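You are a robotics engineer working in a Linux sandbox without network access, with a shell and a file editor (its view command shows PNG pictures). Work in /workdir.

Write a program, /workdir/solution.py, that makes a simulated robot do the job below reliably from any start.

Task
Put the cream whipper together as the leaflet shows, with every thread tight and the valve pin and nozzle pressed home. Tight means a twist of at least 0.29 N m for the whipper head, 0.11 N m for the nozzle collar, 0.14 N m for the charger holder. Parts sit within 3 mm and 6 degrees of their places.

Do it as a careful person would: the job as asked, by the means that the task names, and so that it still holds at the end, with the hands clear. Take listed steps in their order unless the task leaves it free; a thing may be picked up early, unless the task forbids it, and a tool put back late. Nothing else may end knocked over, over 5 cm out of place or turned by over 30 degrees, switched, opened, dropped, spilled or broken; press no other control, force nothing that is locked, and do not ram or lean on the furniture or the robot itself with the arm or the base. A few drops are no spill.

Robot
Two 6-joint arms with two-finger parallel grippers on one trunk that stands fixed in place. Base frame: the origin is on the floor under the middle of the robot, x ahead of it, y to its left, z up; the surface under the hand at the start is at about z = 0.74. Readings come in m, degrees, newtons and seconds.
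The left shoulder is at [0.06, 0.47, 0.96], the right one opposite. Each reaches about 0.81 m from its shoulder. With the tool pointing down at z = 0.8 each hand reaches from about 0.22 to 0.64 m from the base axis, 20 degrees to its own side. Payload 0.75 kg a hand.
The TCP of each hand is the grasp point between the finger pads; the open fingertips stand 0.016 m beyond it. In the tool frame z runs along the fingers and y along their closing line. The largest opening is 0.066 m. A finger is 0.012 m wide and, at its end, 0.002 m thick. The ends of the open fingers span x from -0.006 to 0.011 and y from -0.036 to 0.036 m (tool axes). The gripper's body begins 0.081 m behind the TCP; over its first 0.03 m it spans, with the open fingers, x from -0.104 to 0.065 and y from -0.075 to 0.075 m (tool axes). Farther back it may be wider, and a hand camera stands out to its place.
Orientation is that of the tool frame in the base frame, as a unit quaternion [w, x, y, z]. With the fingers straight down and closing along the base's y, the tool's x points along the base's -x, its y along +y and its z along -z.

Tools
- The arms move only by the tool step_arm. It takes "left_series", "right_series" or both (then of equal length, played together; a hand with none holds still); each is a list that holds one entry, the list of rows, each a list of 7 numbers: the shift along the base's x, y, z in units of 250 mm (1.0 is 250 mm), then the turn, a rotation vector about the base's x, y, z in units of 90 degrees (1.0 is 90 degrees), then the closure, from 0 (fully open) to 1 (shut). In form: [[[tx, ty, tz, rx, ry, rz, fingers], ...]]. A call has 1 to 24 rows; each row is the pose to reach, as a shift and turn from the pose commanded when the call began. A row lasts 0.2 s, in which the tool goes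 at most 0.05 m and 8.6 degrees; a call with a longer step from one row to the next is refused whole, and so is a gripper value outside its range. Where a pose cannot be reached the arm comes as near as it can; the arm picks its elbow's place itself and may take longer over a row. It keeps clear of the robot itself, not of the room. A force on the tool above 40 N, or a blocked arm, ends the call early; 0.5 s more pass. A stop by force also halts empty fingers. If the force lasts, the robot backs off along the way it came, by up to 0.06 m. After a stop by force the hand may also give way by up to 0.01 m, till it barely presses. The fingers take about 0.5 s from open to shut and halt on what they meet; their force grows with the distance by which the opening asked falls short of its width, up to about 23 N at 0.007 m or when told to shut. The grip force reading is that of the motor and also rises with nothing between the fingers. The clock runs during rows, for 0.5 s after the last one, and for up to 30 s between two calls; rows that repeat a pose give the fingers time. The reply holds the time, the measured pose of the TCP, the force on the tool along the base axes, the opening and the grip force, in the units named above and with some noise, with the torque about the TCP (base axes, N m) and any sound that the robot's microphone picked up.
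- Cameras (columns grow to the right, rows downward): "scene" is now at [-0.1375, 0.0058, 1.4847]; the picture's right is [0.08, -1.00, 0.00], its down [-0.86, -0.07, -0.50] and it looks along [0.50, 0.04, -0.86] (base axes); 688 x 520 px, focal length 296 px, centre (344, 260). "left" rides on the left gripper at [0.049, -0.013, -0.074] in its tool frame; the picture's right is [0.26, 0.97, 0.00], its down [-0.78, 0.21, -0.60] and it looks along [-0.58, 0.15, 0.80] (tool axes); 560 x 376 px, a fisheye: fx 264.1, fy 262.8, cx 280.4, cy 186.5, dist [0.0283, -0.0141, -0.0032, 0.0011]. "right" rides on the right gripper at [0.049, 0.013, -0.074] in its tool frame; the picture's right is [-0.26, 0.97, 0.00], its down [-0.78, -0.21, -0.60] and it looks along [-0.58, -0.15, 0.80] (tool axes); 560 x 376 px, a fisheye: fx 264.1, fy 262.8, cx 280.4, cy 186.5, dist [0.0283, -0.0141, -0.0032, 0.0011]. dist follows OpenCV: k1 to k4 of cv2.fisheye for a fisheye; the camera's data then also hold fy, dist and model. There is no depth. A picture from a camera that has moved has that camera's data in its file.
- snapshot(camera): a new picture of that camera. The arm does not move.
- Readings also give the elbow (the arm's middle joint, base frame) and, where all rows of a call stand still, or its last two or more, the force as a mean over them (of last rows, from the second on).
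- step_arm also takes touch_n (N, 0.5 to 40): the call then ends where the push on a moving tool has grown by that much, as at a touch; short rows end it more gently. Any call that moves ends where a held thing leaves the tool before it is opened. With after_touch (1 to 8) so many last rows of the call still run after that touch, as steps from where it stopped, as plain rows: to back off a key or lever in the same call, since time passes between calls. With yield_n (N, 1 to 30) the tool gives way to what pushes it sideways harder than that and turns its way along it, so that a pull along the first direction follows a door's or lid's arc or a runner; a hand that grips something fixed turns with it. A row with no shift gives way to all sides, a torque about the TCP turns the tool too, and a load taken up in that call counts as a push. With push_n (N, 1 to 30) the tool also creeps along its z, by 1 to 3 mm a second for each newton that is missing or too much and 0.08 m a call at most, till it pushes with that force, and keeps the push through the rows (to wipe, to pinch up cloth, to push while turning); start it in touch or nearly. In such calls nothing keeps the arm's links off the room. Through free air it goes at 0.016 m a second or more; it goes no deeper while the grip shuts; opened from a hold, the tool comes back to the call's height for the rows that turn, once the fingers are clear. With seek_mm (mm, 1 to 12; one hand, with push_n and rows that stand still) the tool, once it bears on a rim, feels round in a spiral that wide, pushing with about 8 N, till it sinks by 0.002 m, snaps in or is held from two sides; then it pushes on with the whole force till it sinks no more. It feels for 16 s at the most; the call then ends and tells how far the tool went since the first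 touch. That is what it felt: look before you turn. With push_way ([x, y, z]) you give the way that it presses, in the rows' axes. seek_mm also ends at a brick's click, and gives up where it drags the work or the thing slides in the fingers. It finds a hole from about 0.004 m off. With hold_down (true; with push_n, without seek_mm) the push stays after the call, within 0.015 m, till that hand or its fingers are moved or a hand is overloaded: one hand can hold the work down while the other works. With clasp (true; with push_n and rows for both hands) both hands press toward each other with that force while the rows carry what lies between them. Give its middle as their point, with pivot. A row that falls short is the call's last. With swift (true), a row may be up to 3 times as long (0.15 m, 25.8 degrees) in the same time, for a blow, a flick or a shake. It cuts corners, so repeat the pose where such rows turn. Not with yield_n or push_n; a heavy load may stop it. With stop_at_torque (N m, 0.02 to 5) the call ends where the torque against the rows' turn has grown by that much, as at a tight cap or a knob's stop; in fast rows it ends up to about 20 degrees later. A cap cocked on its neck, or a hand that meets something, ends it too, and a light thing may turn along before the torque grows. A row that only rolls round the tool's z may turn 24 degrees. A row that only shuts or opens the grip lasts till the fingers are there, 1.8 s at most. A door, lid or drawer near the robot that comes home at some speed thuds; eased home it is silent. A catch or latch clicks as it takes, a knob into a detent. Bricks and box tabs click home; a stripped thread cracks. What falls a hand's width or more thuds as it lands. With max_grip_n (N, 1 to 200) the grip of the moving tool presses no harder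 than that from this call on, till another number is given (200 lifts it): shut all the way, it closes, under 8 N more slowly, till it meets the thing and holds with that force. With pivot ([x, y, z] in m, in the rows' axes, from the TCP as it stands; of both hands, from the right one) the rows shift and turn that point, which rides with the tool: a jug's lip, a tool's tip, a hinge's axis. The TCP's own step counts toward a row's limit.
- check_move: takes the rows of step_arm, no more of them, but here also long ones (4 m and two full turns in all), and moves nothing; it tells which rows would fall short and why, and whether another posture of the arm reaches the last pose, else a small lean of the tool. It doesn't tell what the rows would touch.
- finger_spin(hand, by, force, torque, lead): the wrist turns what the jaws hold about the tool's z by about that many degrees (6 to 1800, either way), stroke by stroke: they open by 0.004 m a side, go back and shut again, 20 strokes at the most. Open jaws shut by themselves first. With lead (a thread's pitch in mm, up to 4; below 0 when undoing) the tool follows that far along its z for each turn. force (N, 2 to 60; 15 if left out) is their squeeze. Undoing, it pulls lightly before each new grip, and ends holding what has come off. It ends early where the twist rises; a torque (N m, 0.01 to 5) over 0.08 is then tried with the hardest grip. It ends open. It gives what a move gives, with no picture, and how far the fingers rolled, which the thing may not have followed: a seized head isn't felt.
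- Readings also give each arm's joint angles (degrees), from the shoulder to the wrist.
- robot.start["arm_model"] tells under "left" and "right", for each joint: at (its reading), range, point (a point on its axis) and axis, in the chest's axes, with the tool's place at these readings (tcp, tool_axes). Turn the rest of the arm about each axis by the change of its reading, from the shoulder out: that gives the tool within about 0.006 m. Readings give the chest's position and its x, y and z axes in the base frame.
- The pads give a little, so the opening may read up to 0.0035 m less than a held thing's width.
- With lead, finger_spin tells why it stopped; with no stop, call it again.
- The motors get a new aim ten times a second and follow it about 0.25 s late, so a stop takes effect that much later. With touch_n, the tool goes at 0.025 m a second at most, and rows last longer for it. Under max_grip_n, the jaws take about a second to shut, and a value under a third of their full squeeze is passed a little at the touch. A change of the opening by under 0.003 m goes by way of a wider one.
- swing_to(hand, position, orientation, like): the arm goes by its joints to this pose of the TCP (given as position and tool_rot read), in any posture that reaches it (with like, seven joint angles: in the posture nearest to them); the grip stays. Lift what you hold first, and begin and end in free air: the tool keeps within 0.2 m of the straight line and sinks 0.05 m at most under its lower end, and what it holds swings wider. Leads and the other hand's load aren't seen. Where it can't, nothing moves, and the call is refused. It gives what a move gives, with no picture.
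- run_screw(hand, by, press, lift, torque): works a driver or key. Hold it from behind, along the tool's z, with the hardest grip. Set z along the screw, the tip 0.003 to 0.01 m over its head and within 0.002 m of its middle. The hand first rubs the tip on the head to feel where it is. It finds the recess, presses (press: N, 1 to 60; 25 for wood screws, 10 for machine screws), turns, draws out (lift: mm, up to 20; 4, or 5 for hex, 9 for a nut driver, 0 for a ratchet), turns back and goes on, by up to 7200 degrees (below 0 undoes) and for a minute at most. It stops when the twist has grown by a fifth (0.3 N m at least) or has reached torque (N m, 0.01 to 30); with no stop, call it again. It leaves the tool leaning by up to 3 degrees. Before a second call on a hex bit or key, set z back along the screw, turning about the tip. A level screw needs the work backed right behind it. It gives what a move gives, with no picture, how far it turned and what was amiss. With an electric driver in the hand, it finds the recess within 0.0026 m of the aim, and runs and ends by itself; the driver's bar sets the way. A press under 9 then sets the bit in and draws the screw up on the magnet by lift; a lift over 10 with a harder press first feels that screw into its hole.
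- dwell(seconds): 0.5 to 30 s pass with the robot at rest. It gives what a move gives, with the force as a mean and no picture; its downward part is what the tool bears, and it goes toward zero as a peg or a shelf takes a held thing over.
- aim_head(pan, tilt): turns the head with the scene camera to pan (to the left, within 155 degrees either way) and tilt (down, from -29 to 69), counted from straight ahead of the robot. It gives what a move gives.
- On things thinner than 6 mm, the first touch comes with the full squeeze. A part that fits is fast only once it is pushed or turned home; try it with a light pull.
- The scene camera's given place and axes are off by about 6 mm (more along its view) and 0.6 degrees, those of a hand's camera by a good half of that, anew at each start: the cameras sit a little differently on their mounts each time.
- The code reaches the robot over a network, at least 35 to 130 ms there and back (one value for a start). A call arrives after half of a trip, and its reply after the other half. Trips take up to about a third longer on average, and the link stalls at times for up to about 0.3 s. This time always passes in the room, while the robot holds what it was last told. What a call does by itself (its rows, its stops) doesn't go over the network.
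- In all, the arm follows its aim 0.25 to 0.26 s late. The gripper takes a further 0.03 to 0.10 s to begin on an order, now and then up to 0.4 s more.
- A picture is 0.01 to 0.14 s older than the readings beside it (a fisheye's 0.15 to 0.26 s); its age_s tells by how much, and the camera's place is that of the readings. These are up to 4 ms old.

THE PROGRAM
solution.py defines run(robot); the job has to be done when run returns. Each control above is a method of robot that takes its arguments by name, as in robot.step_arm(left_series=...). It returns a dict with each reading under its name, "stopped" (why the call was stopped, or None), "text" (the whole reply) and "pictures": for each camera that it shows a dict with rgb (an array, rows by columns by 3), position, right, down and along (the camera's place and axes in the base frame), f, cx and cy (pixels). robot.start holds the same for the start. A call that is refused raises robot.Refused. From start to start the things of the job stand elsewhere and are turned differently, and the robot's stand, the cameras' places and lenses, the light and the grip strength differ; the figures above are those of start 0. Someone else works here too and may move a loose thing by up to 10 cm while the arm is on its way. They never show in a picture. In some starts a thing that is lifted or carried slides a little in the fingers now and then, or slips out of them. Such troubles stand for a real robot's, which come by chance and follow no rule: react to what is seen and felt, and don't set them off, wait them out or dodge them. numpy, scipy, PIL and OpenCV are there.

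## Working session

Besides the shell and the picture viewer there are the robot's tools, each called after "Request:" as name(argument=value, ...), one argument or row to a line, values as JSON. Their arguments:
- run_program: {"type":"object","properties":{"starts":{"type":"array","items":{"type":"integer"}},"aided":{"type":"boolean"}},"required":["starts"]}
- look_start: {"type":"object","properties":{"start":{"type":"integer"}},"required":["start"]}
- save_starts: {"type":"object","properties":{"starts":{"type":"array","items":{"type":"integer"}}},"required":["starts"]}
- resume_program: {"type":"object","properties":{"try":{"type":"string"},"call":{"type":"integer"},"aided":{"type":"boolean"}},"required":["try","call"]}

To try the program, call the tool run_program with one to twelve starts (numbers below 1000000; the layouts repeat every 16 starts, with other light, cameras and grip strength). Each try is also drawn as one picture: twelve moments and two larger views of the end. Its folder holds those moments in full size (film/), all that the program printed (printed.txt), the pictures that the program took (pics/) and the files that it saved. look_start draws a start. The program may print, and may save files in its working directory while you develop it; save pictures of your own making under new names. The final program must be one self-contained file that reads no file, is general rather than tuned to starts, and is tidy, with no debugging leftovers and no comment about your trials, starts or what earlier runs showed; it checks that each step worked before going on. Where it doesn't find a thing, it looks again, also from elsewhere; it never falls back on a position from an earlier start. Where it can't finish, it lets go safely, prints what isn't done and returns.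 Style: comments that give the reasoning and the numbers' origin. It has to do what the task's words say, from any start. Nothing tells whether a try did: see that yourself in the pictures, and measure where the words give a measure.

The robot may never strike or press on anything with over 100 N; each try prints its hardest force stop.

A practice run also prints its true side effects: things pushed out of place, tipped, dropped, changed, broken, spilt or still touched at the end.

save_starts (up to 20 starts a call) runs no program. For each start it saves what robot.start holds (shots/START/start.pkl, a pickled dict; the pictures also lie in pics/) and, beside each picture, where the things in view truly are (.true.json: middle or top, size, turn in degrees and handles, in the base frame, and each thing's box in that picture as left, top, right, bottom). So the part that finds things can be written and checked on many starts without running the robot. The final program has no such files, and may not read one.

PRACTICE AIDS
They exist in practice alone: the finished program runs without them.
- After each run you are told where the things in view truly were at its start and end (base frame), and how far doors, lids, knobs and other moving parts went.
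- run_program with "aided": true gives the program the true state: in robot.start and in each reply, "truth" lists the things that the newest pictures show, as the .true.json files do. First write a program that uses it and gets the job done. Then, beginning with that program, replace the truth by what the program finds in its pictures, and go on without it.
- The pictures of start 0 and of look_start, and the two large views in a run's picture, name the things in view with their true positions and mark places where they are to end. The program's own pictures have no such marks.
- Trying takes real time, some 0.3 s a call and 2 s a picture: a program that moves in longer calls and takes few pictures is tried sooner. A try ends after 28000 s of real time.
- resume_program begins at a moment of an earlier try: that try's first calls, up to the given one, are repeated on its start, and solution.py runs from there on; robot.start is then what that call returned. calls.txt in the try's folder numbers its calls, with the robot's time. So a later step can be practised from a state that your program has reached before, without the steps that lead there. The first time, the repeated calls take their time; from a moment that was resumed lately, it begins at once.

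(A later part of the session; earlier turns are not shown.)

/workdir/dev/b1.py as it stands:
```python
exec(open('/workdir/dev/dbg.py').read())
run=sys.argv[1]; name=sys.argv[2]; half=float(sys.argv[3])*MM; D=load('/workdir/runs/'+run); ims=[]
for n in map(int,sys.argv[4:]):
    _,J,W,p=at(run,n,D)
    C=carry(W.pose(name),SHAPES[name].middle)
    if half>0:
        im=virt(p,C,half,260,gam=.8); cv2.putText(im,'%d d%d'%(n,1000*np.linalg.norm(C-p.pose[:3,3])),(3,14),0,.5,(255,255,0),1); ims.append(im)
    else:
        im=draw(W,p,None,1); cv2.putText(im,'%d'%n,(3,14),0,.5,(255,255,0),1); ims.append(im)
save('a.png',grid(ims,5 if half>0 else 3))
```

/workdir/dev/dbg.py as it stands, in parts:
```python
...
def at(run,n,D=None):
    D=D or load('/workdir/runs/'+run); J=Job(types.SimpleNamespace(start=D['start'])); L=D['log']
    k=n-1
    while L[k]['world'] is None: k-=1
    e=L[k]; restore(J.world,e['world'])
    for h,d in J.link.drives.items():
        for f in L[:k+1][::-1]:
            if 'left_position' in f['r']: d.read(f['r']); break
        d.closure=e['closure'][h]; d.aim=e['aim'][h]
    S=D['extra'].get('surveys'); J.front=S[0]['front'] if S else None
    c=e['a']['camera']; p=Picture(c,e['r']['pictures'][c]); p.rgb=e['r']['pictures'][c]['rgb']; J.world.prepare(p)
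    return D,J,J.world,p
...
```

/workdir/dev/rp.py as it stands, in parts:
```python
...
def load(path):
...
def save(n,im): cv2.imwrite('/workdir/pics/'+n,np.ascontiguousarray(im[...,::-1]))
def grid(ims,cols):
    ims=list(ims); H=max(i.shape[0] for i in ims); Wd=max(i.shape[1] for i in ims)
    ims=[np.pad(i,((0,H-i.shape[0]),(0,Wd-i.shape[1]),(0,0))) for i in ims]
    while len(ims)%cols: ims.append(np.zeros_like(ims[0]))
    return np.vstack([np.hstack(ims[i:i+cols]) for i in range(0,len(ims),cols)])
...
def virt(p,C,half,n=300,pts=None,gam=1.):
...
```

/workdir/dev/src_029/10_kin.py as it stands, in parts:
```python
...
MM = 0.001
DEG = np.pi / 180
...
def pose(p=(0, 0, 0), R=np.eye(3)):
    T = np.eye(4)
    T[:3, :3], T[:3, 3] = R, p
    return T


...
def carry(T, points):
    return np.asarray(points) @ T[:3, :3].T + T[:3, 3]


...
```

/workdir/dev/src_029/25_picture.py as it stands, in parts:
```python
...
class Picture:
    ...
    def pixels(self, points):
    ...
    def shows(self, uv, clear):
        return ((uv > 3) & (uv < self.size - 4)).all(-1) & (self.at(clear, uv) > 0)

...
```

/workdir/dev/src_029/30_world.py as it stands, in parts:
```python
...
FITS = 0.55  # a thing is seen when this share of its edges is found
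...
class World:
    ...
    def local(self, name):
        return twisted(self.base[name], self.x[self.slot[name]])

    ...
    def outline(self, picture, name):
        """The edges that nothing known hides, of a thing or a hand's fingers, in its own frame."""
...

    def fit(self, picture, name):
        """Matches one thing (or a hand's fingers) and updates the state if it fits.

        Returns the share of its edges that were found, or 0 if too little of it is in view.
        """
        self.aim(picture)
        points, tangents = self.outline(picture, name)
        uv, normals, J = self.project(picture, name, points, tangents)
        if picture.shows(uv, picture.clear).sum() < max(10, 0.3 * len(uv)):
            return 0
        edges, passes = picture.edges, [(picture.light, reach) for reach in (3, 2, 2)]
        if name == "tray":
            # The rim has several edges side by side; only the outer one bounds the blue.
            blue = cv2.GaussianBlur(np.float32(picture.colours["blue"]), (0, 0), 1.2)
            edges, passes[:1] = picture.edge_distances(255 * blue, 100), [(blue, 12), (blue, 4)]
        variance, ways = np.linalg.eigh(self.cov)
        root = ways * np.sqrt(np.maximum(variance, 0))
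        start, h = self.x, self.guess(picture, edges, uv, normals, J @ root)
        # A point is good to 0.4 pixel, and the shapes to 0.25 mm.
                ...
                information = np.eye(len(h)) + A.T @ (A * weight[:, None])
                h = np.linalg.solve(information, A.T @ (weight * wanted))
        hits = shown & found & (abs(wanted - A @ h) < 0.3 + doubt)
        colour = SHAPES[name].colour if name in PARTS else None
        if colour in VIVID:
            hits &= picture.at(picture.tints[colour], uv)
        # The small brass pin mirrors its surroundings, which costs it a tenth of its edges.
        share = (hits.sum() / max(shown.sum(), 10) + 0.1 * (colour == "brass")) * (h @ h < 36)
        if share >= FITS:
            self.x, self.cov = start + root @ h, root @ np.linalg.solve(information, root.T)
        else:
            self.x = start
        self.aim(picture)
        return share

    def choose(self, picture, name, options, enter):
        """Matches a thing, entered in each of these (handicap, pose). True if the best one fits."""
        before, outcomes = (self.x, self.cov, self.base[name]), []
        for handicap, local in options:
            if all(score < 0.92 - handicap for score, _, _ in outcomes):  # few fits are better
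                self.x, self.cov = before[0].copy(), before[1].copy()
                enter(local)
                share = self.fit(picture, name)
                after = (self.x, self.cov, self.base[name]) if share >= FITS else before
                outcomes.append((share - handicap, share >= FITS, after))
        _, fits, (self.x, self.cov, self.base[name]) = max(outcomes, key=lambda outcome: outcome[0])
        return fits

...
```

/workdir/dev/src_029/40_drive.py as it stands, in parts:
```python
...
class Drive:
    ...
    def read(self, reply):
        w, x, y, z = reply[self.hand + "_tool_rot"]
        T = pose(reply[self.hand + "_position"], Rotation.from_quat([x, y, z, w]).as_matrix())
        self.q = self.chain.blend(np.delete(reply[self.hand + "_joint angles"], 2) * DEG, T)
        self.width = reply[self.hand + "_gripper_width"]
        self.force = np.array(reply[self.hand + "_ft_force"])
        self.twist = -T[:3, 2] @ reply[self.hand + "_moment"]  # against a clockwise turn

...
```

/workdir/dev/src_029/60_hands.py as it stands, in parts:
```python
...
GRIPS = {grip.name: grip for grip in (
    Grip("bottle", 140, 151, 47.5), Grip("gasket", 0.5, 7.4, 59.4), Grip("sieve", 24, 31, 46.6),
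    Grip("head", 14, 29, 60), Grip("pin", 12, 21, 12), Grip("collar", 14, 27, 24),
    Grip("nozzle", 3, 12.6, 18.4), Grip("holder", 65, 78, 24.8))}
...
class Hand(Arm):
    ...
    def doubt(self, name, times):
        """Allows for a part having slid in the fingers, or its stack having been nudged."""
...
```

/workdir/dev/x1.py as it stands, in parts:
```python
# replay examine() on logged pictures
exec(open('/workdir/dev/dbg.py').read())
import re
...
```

```bash
cd /workdir/runs; for d in 028_start* 029_start*; do echo "== $d"; sed -n '/===== pin/,/DONE pin/p' $d/notes.txt | awk '/^[0-9]+ [0-9a-z]+ [0-9a-z]+ take /{buf=""} {buf=buf"\n"$0} /attach pin/{print buf; exit}' | grep -E "take|lifted|choose|passes|attach" | sed -E 's/^([0-9]+) [0-9]+s [0-9]+m/\1/' | grep -v "choose.*75[0-9]\] t0 y" | cut -c1-130; done
```

```text
== 028_start48
539 take right pin [-30. -15.]
551   taken w 10.6 miss [-0.  -0.2 -0.4]
553   lifted [ 3.7  0.2 26.5] axis [-0.25 -0.01 -0.97]
562   passes True [ 0.3 -1.  -3.6] F [-5.9 -8.1  1.2]
563   attach pin [-14.9  -0.6  37.8] pin est[ 405 -165  926] t2 true[ 399 -158  929] t2 y-36
== 028_start49
329 take right pin [0. 0.]
342   taken w 10.3 miss [ 1.9 -2.5  3. ]
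344   lifted [ 1.6  0.1 32.2] axis [ 0.  0. -1.]
353   passes True [-0.2  0.5 -2.3] F [-4.3 -4.6  3.3]
355   attach pin [-13.2   0.1  39.2] pin est[ 355 -147  928] t0 true[ 346 -147  928] t1 y50
== 028_start50
== 028_start51
284 take right pin [45.  0.]
294   taken w 10.5 miss [ 0.1 -0.1  0.9]
296   lifted [-0.5  0.  30.5] axis [-0. -0. -1.]
304   passes True [ 0.3  0.3 -3.2] F [-1.6 -2.1  1.5]
305   attach pin [-13.6  -0.3  38.3] pin est[ 304 -213  927] t1 true[ 302 -212  931] t1 y-60
== 028_start52
345 take right pin [-105.    0.]
353   taken w 10.6 miss [-0.3 -1.5 -1.4]
355   lifted [-0.4  0.3 27.7] axis [-0. -0. -1.]
359   choose True [0.88 0.79 0.78] pin est[ 358 -170  944] t8 true[ 353 -173  943] t0 y119
368   passes True [ 0.5  0.4 -3.4] F [-2.9 -2.1  4.4]
369   attach pin [-14.5   0.2  37.8] pin est[ 360 -171  929] t4 true[ 354 -173  929] t6 y119
== 028_start53
383 take right pin [30.  0.]
391   taken w 10.7 miss [-0.5 -0.2 -0.9]
393   lifted [-0.6 -0.  27.9] axis [ 0. -0. -1.]
403   passes True [ 0.2  0.4 -3.3] F [-1.9 -3.7  3.2]
404   attach pin [-13.9  -0.5  38.2] pin est[301 -52 929] t0 true[298 -49 930] t1 y119
== 028_start54
432 take right pin [120.   0.]
445   taken w 10.2 miss [ 0.1 -0.2 -0.2]
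447   lifted [-0.5 -0.1 28.9] axis [ 0. -0. -1.]
462   passes True [ 0.3 -0.1 -1.2] F [-1.8 -1.9  3. ]
466   attach pin [-14.5   0.2  39.5] pin est[ 348 -127  928] t0 true[ 346 -128  930] t0 y17
== 028_start55
== 028_start56
== 028_start57
389 take right pin [-45.   0.]
398   taken w 10.8 miss [-0.4  0.   0.6]
400   lifted [-0.4 -0.1 29.5] axis [ 0.01  0.   -1.  ]
410   passes True [-3.6  2.8 -1.4] F [0.3 0.3 2.5]
412   attach pin [-13.6   2.6  38. ] pin est[ 401 -151  929] t0 true[ 402 -142  932] t2 y114
== 028_start58
368 take right pin [90.  0.]
379   taken w 10.6 miss [-0.  -0.4  0.4]
381   lifted [-0.5  0.2 28.9] axis [ 0.01  0.   -1.  ]
394   passes True [ 0.   0.3 -3.4] F [-0.8 -0.6  4.2]
395   attach pin [-13.7   0.2  38.1] pin est[ 407 -145  927] t1 true[ 401 -142  930] t0 y70
== 028_start59
477 take right pin [-105.    0.]
489   taken w 10.7 miss [1.6 0.3 1. ]
491   lifted [ 0.6  0.1 29.8] axis [-0.  0. -1.]
501   passes True [-0.3 -0.1 -1.7] F [-1.1 -1.1  3. ]
503   attach pin [-14.    0.1  37.7] pin est[ 330 -174  928] t0 true[ 323 -175  929] t2 y-106
== 029_start60
348 take right pin [-30.   0.]
357   taken w 10.8 miss [-0.3  0.4 -1.9]
359   choose True [0.99 0.87 0.8 ] pin est[ 345 -270  774] t4 true[ 342 -266  774] t0 y-176
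359   lifted [-3.3 -0.2 28.6] axis [ 0.09  0.   -1.  ]
361   choose True [0.95 0.75 0.72] pin est[ 366 -150  966] t7 true[ 363 -147  962] t5 y-175
363   choose True [0.81 0.56 0.55] pin est[ 370 -155  942] t25 true[ 363 -150  938] t12 y-175
373   passes True [-1.   0.4 -2.5] F [-0.2 -0.4  3.8]
374   attach pin [-14.1   1.1  39.1] pin est[ 364 -151  930] t0 true[ 356 -146  930] t38 y-170
== 029_start61
342 take right pin [ 30. -15.]
354   taken w 10.6 miss [ 0.7 -1.5 -0.2]
356   choose True [1.05 0.9  0.71] pin est[335  51 779] t3 true[327  50 780] t1 y3
356   lifted [ 4.1  0.1 27.3] axis [-0.31 -0.01 -0.95]
358   choose True [0.92 0.9  0.81] pin est[336 -89 961] t13 true[326 -91 961] t3 y3
361   choose True [0.98 0.83 0.71] pin est[341 -90 942] t37 true[325 -92 941] t11 y3
372   passes True [ 0.4 -0.7 -2.3] F [-3.6 -3.4  0.2]
374   attach pin [-13.9  -0.3  39. ] pin est[334 -90 929] t0 true[321 -91 932] t47 y5
== 029_start62
334 take right pin [-45.   0.]
343   taken w 10.4 miss [ 0.3  0.9 -2.2]
345   lifted [ 0.2 -0.2 27. ] axis [ 0.01 -0.   -1.  ]
357   passes True [ 0.4 -0.3 -2. ] F [ 0.3 -0.4  4.4]
359   attach pin [-14.2  -0.8  38.8] pin est[ 290 -215  929] t0 true[ 294 -215  929] t1 y-126
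== 029_start63
459 take right pin [-150.    0.]
467   taken w 10.6 miss [ 0.6 -0.7  0.2]
469   lifted [ 0.3 -0.1 28.9] axis [ 0.01  0.   -1.  ]
483   passes True [0.6 0.6 0.4] F [-1.8 -1.2  6.8]
486   attach pin [-15.5  -0.   40.5] pin est[ 383 -157  923] t0 true[ 376 -154  927] t4 y-17
== 029_start64
450 take right pin [-135.    0.]
463   taken w 10.8 miss [-0.5  0.9 -0.9]
465   lifted [ 0.6  0.1 28.5] axis [-0.03 -0.   -1.  ]
476   passes True [-0.9 -0.4 -2.5] F [-4.4 -4.5 -1.1]
477   attach pin [-14.1  -0.8  39.5] pin est[ 398 -136  930] t1 true[ 394 -130  931] t3 y-6
== 029_start66
302 take right pin [-60.   0.]
312   taken w 10.4 miss [ 0.2 -1.   0. ]
314   lifted [ 0.   0.  28.9] axis [ 0.01 -0.   -1.  ]
328   passes True [-0.1  0.2 -1.4] F [-2.5 -2.   3.5]
331   attach pin [-13.9   0.2  39.7] pin est[ 334 -161  930] t0 true[ 332 -160  929] t1 y-164
== 029_start69
== 029_start71
331 take right pin [90.  0.]
341   taken w 10.9 miss [0.2 0.2 0.5]
343   lifted [-0.4 -0.4 30. ] axis [ 0.01 -0.01 -1.  ]
357   passes True [ 0.5  0.4 -3. ] F [-2.2 -1.9  1.5]
358   attach pin [-13.9  -0.3  39. ] pin est[ 329 -193  929] t1 true[ 322 -196  931] t1 y130
== 029_start72
334 take right pin [-60. -15.]
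342   taken w 10.5 miss [ 0.4  1.  -1.5]
344   lifted [ 4.  -0.1 24.9] axis [-0.24 -0.01 -0.97]
355   passes True [ 0.4 -0.7 -3.5] F [-2.  -3.5  1.9]
356   attach pin [-13.4  -0.4  38.1] pin est[ 311 -188  928] t0 true[ 309 -184  930] t5 y-159
== 029_start73
475 take right pin [-90.   0.]
484   taken w 10.8 miss [ 0.2 -0.6  0.2]
486   lifted [ 0.1  0.2 30.6] axis [-0. -0. -1.]
498   passes True [-0.1  0.1 -1.7] F [-2.8 -1.   3.1]
500   attach pin [-14.1   0.2  38.9] pin est[ 407 -159  927] t0 true[ 407 -153  930] t1 y60
== 029_start74
370 take right pin [75.  0.]
379   taken w 10.9 miss [0.6 1.4 0.3]
381   lifted [ 0.5  0.  29.9] axis [-0.01  0.   -1.  ]
389   passes True [-0.7 -0.5 -0.4] F [-1.8 -1.1  2.1]
392   attach pin [-14.6  -0.   37.6] pin est[ 404 -153  926] t0 true[ 400 -150  929] t2 y67
== 029_start75
```

```bash
cd /workdir/dev; export OMP_NUM_THREADS=1 OPENBLAS_NUM_THREADS=1; cat > /tmp/pv.py <<'EOF'
exec(open('/workdir/dev/dbg.py').read())
ims=[]
for run,ns in (('029_start60',(359,361,363,373,374)),('029_start61',(356,358,361,372,374)),):
    D=load('/workdir/runs/'+run)
    for n in ns:
        _,J,W,p=at('',n,D)
        C=carry(W.pose('right'),[0,0,.016]); im=virt(p,C,.024,380,gam=.7); cv2.putText(im,'%s %d w%.1f'%(run[-2:],n,J.right.drive.width*1000),(3,14),0,.5,(255,255,0),1); ims.append(im)
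save('a.png',grid(ims,5))
EOF
python3 /tmp/pv.py
```

```text
(no output)
```

View /workdir/pics/a.png

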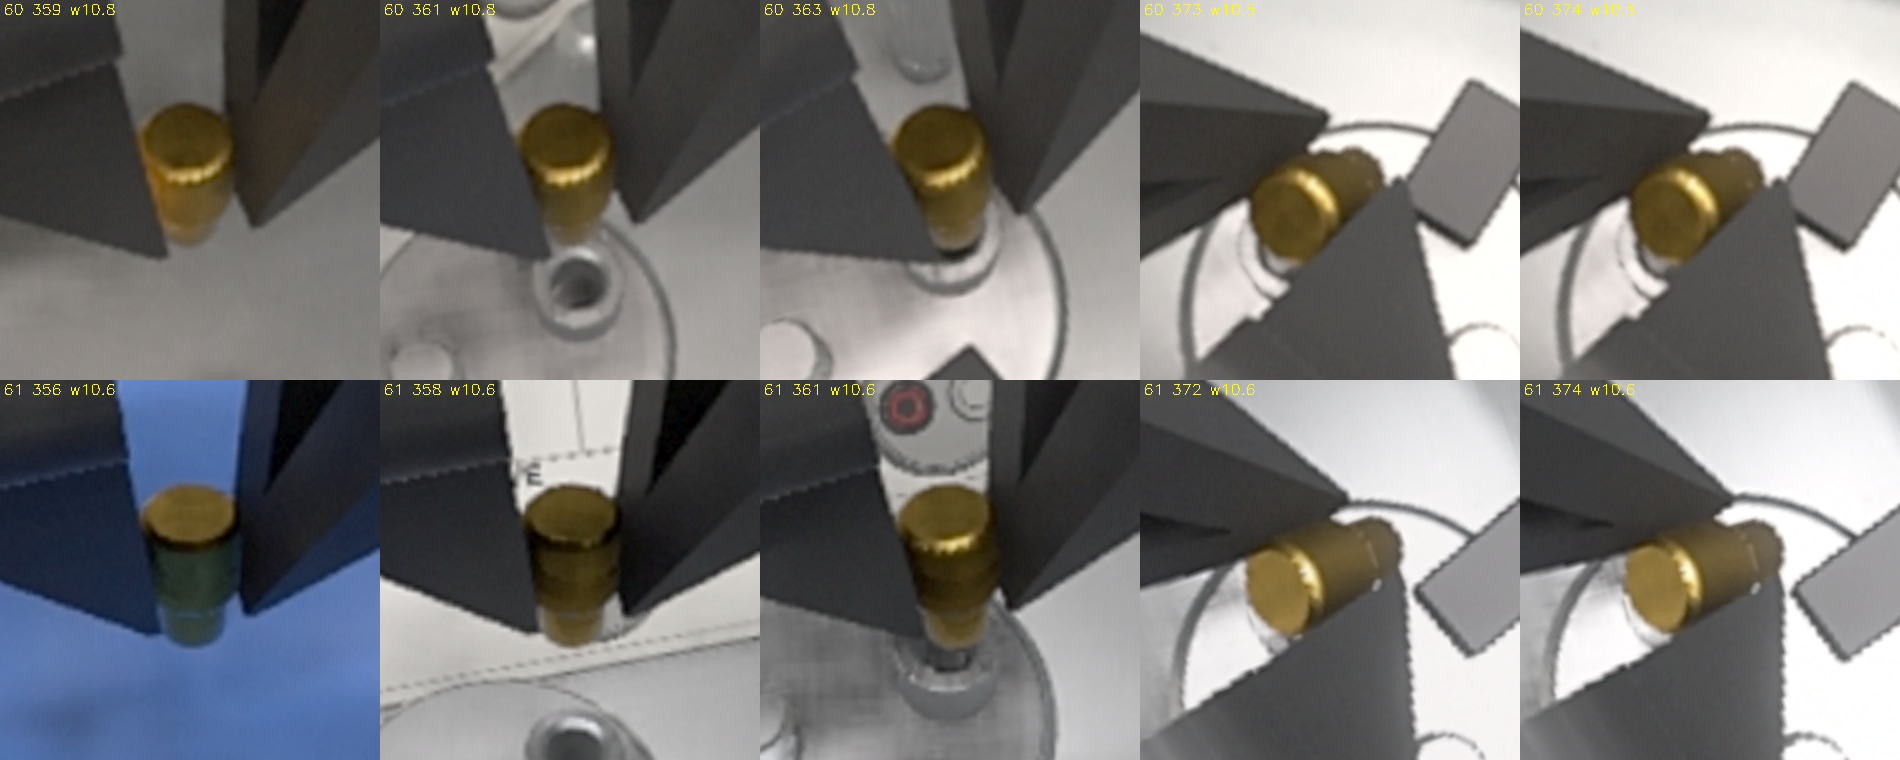

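```bash
cd /workdir/dev; export OMP_NUM_THREADS=1 OPENBLAS_NUM_THREADS=1; cat > /tmp/pd.py <<'EOF'
src=open('/workdir/dev/dbg.py').read(); exec(src)
import inspect,textwrap
code=open('/workdir/dev/src/30_world.py').read()
i=code.index('    def fit('); j=code.index('    def choose(')
f=textwrap.dedent(code[i:j]).replace("    if share >= FITS:","    if name=='pin': print('   n',len(uv),'shown',shown.sum(),'found',(shown&found).sum(),'hits',hits.sum(),'hh %.1f'%(h@h),'share %.2f'%share)\n    if share >= FITS:").replace("        return 0\n","        name=='pin' and print('   few',len(uv),picture.shows(uv, picture.clear).sum())\n        return 0\n")
exec(f); World.fit=fit
ims=[]
for run,ns in (('029_start60',(359,361,363)),('029_start61',(356,358,361)),('028_start52',(355,357,359)),('029_start66',(314,316,318))):
    D=load('/workdir/runs/'+run)
    for n in ns:
        _,J,W,p=at('',n,D); H=J.right; H.held=GRIPS['pin']; H.snapshot=lambda:p
        L=W.local('pin'); print(run,n,(L[:3,3]*1000).round(1),L[:3,2],'sd',np.sqrt(np.diag(W.cov)[W.slot['pin']])/np.r_[[DEG]*3,[MM]*3])
        H.doubt('pin',1)
        pts,_=W.outline(p,'pin'); pts=carry(W.pose('pin'),pts); ok=p.shows(p.pixels(pts),p.clear)
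        rgb=p.rgb; p.rgb=np.where(p.clear[...,None]>0,rgb,rgb//2+np.uint8([30,0,30]))
        C=carry(W.pose('right'),[0,0,.016]); im=virt(p,C,.02,300,pts[ok],gam=.7); cv2.putText(im,'%s %d'%(run[-2:],n),(3,14),0,.5,(255,255,0),1); ims.append(im)
        W.fit(p,'pin'); L=W.local('pin'); print('   ->',(L[:3,3]*1000).round(1),L[:3,2])
save('a.png',grid(ims,6))
EOF
python3 /tmp/pd.py
```

```text
029_start60 359 [-0.4  0.  26.6] [ 0. -0. -1.] sd [0.7  1.   2.   0.29 0.45 0.  ]
   few 64 15
   -> [-0.4  0.  26.6] [ 0. -0. -1.]
029_start60 361 [-3.3 -0.2 28.6] [ 0.09  0.   -1.  ] sd [0.78 1.22 1.99 0.63 0.38 0.94]
   few 65 19
   -> [-3.3 -0.2 28.6] [ 0.09  0.   -1.  ]
029_start60 363 [-3.1  0.1 25.1] [ 0.21  0.01 -0.98] sd [0.78 1.08 1.99 0.56 0.39 0.93]
   few 68 20
   -> [-3.1  0.1 25.1] [ 0.21  0.01 -0.98]
029_start61 356 [ 5.   0.  26.1] [-0.26 -0.   -0.97] sd [0.7  1.   2.   0.28 0.47 0.08]
   few 67 19
   -> [ 5.   0.  26.1] [-0.26 -0.   -0.97]
029_start61 358 [ 4.1  0.1 27.3] [-0.31 -0.01 -0.95] sd [0.71 1.11 1.8  0.58 0.29 0.94]
   few 69 19
   -> [ 4.1  0.1 27.3] [-0.31 -0.01 -0.95]
029_start61 361 [ 0.6 -0.1 27.4] [-0.08 -0.   -1.  ] sd [0.79 1.26 1.98 0.59 0.35 0.87]
   few 66 18
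   -> [ 0.6 -0.1 27.4] [-0.08 -0.   -1.  ]
028_start52 355 [-0.3 -0.  27.1] [-0.  0. -1.] sd [0.7  1.   2.   0.29 0.45 0.  ]
   n 69 shown 20 found 20 hits 18 hh 0.7 share 1.00
   -> [-0.4  0.3 27.7] [-0. -0. -1.]
028_start52 357 [-0.4  0.3 27.7] [-0. -0. -1.] sd [0.69 0.85 2.06 0.43 0.32 0.63]
   n 68 shown 20 found 19 hits 15 hh 0.3 share 0.85
   -> [-0.7  0.2 28.3] [-0.01 -0.   -1.  ]
028_start52 359 [-0.7  0.2 28.2] [-0.01 -0.   -1.  ] sd [0.69 0.9  2.12 0.48 0.3  0.69]
   few 70 20
   -> [-0.7  0.2 28.2] [-0.01 -0.   -1.  ]
029_start66 314 [ 0.2  0.  28.5] [ 0. -0. -1.] sd [0.7  1.   2.   0.29 0.45 0.  ]
   n 61 shown 23 found 23 hits 17 hh 0.3 share 0.84
   -> [-0.   0.1 29. ] [ 0. -0. -1.]
029_start66 316 [ 0.   0.  28.9] [ 0.01 -0.   -1.  ] sd [0.7  0.98 2.06 0.5  0.29 0.68]
   n 61 shown 23 found 22 hits 17 hh 0.4 share 0.84
   -> [-0.5  0.  29.4] [ 0.01 -0.   -1.  ]
029_start66 318 [ 0.   0.  28.9] [ 0.01 -0.   -1.  ] sd [0.7  0.98 2.06 0.5  0.29 0.68]
   n 61 shown 23 found 22 hits 17 hh 0.4 share 0.84
   -> [-0.5  0.  29.4] [ 0.01 -0.   -1.  ]
```

View /workdir/pics/a.png

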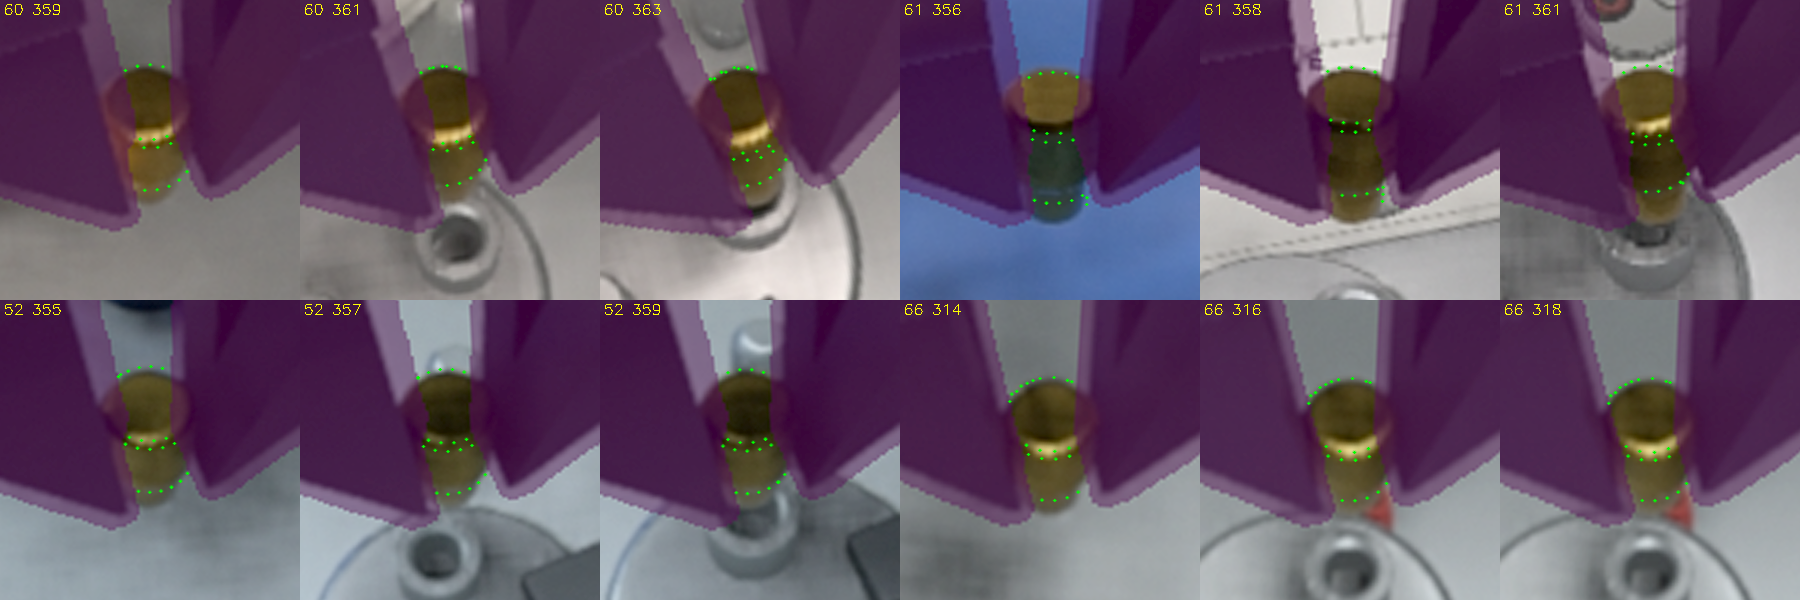

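```bash
cd /workdir/dev; export OMP_NUM_THREADS=1 OPENBLAS_NUM_THREADS=1; cat b2.py; python3 b2.py 029_start69 92 116 | cut -c1-220; python3 - <<'EOF'
import pickle
D=pickle.load(open('/workdir/runs/029_start69/log.pkl','rb'))
for k in range(92,122):
    e=D['log'][k]; T={t['name']:t for t in e['r'].get('truth',[]) or []}
    if e['tool']=='snapshot': print(k+1,[(n[-6:],T[n]['centre'],T[n]['tilt']) for n in ('whipper bottle','neck gasket') if n in T])
EOF
python3 b1.py 029_start69 gasket 60 93 95 106 113 115
```

```text
exec(open('/workdir/dev/dbg.py').read())
D=load('/workdir/runs/'+sys.argv[1]); calls(D,int(sys.argv[2]),int(sys.argv[3]),sys.argv[4] if len(sys.argv)>4 else 'right')
92 step_ 14 [283.2 -44.8 939.5] [64.88 16.32 93.4  -7.66 54.19 15.7 ] a-q [ -3.33  35.13 -36.99   1.64  -0.88  -4.78] F [0.5, 1.2, 2.7] w 0.0592 
93 snap right
94 step_ 4 [283.1 -43.7 920.8] [64.88 17.82 94.92 -7.75 51.29 15.91] a-q [ 0.13 -1.71 -1.68 -0.06  2.79 -0.13] F [0.2, 1.0, 2.8] w 0.0592 
95 snap right
96 step_ 3 [283.5 -42.8 914.6] [64.86 18.44 95.25 -7.79 50.34 16.02] a-q [ 0.02 -0.8  -0.41  0.19  0.73  0.  ] F [0.6, 2.3, 2.5] w 0.0592 
97 step_ 3 [282.5 -44.2 914.2] [64.92 18.42 95.28 -7.82 50.8  16.17] a-q [-0.2  -0.23 -0.07  0.35 -0.65 -0.35] F [-1.8, -4.1, -1.2] w 0.0592 
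98 step_ 3 [283.6 -42.7 914.7] [64.89 18.45 95.23 -7.91 50.33 16.31] a-q [ 0.15 -1.02 -0.43  0.1   0.29 -0.3 ] F [0.4, 0.6, -0.3] w 0.0592 
99 step_ 3 [282.6 -43.9 914.5] [64.96 18.4  95.27 -7.93 50.73 16.42] a-q [-0.04 -1.   -0.44  0.09 -0.52 -0.25] F [-2.2, -4.4, -1.7] w 0.0592 
100 step_ 3 [283.2 -42.3 915.3] [64.96 18.38 95.22 -7.93 50.31 16.64] a-q [ 0.12 -0.96 -0.44  0.    0.29 -0.32] F [0.1, 0.7, 0.3] w 0.0592 
101 step_ 3 [283.2 -42.2 915.4] [64.97 18.38 95.2  -7.93 50.31 16.64] a-q [-0.   -1.   -0.38 -0.02 -0.08 -0.22] F [0.8, 1.7, -0.4] w 0.0592 
102 step_ 3 [282.9 -43.4 915.2] [64.96 18.41 95.13 -7.93 50.79 16.64] a-q [ 0.   -1.04 -0.35 -0.01 -0.31 -0.01] F [-0.7, -3.3, -2.4] w 0.0592 
103 step_ 3 [283.5 -43.3 915.6] [64.99 18.4  95.09 -8.22 50.76 16.89] a-q [-0.02 -1.03 -0.34  0.27 -0.12 -0.25] F [0.8, -1.6, -0.3] w 0.0592 
104 step_ 3 [283.6 -43.1 915.8] [64.97 18.4  95.05 -8.16 50.77 16.91] a-q [-0.01 -1.01 -0.37  0.21 -0.25 -0.27] F [0.5, -0.5, 0.1] w 0.0592 
105 step_ 6 [283.8 -42.9 910.2] [65.   19.12 95.02 -8.31 50.57 17.34] a-q [ 0.14 -1.74 -0.37  0.07  0.14 -0.45] F [-2.2, -4.0, 6.8] w 0.0592 
106 snap right
107 step_ 4 [282.5 -42.2 910.6] [65.34 17.73 97.73 -9.42 46.51 18.88] a-q [-0.37  1.59 -3.13  1.24  4.21 -1.97] F [2.6, 6.1, 2.3] w 0.0592 
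108 step_ 4 [282.5 -42.4 907.6] [65.29 18.06 97.79 -9.29 46.37 18.68] a-q [ 0.   -1.72  0.21  0.18 -0.23 -0.3 ] F [0.0, -1.5, 5.0] w 0.0592 
109 step_ 4 [282.7 -42.3 905.2] [65.22 18.19 98.14 -9.24 45.67 18.74] a-q [-0.15 -0.3  -0.18  0.29  0.55 -0.24] F [-0.2, -0.4, 6.2] w 0.0592 
110 step_ 4 [282.3 -41.5 903.3] [65.3  18.42 98.19 -9.26 45.37 18.85] a-q [-0.24 -0.28  0.03  0.29  0.34 -0.39] F [0.6, 0.4, 6.2] w 0.0592 
111 step_ 4 [282.8 -40.7 902.9] [65.26 18.46 98.27 -9.27 44.93 18.86] a-q [-0.2  -0.12  0.14  0.22  0.39 -0.25] F [0.3, 0.4, 8.7] w 0.0592 
112 step_ 5 [282.8 -40.8 902.7] [65.26 18.46 98.32 -9.27 44.87 18.86] a-q [-0.19  0.04  0.24  0.19  0.14 -0.21] F [0.9, 0.6, 9.0] w 0.0592 
113 snap right
114 step_ 5 [277.7 -44.2 921.4] [ 68.08  10.94 110.89 -27.28  27.98  36.51] a-q [ -3.02   7.6  -12.3   18.2   17.16 -17.87] F [2.5, 4.5, -1.8] w 0.0592 
115 snap right
116 step_ - [277.6 -44.3 921.6] [ 68.08  10.89 110.91 -27.27  28.    36.51] a-q [ 0.05 -1.56 -0.06 -0.04 -0.29 -0.04] F [2.3, 5.4, -0.5] w 0.0592 
93 [('bottle', [0.286, -0.048, 0.816], 0), ('gasket', [0.287, -0.049, 0.924], 1)]
95 [('bottle', [0.286, -0.048, 0.816], 0), ('gasket', [0.287, -0.047, 0.905], 1)]
106 [('bottle', [0.286, -0.048, 0.816], 0), ('gasket', [0.288, -0.047, 0.895], 3)]
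113 [('bottle', [0.287, -0.046, 0.816], 1), ('gasket', [0.287, -0.045, 0.888], 15)]
115 [('bottle', [0.252, -0.12, 0.781], 84), ('gasket', [0.287, -0.047, 0.906], 2)]
121 [('bottle', [0.263, -0.111, 0.773], 90), ('gasket', [0.403, -0.083, 0.771], 0)]
```

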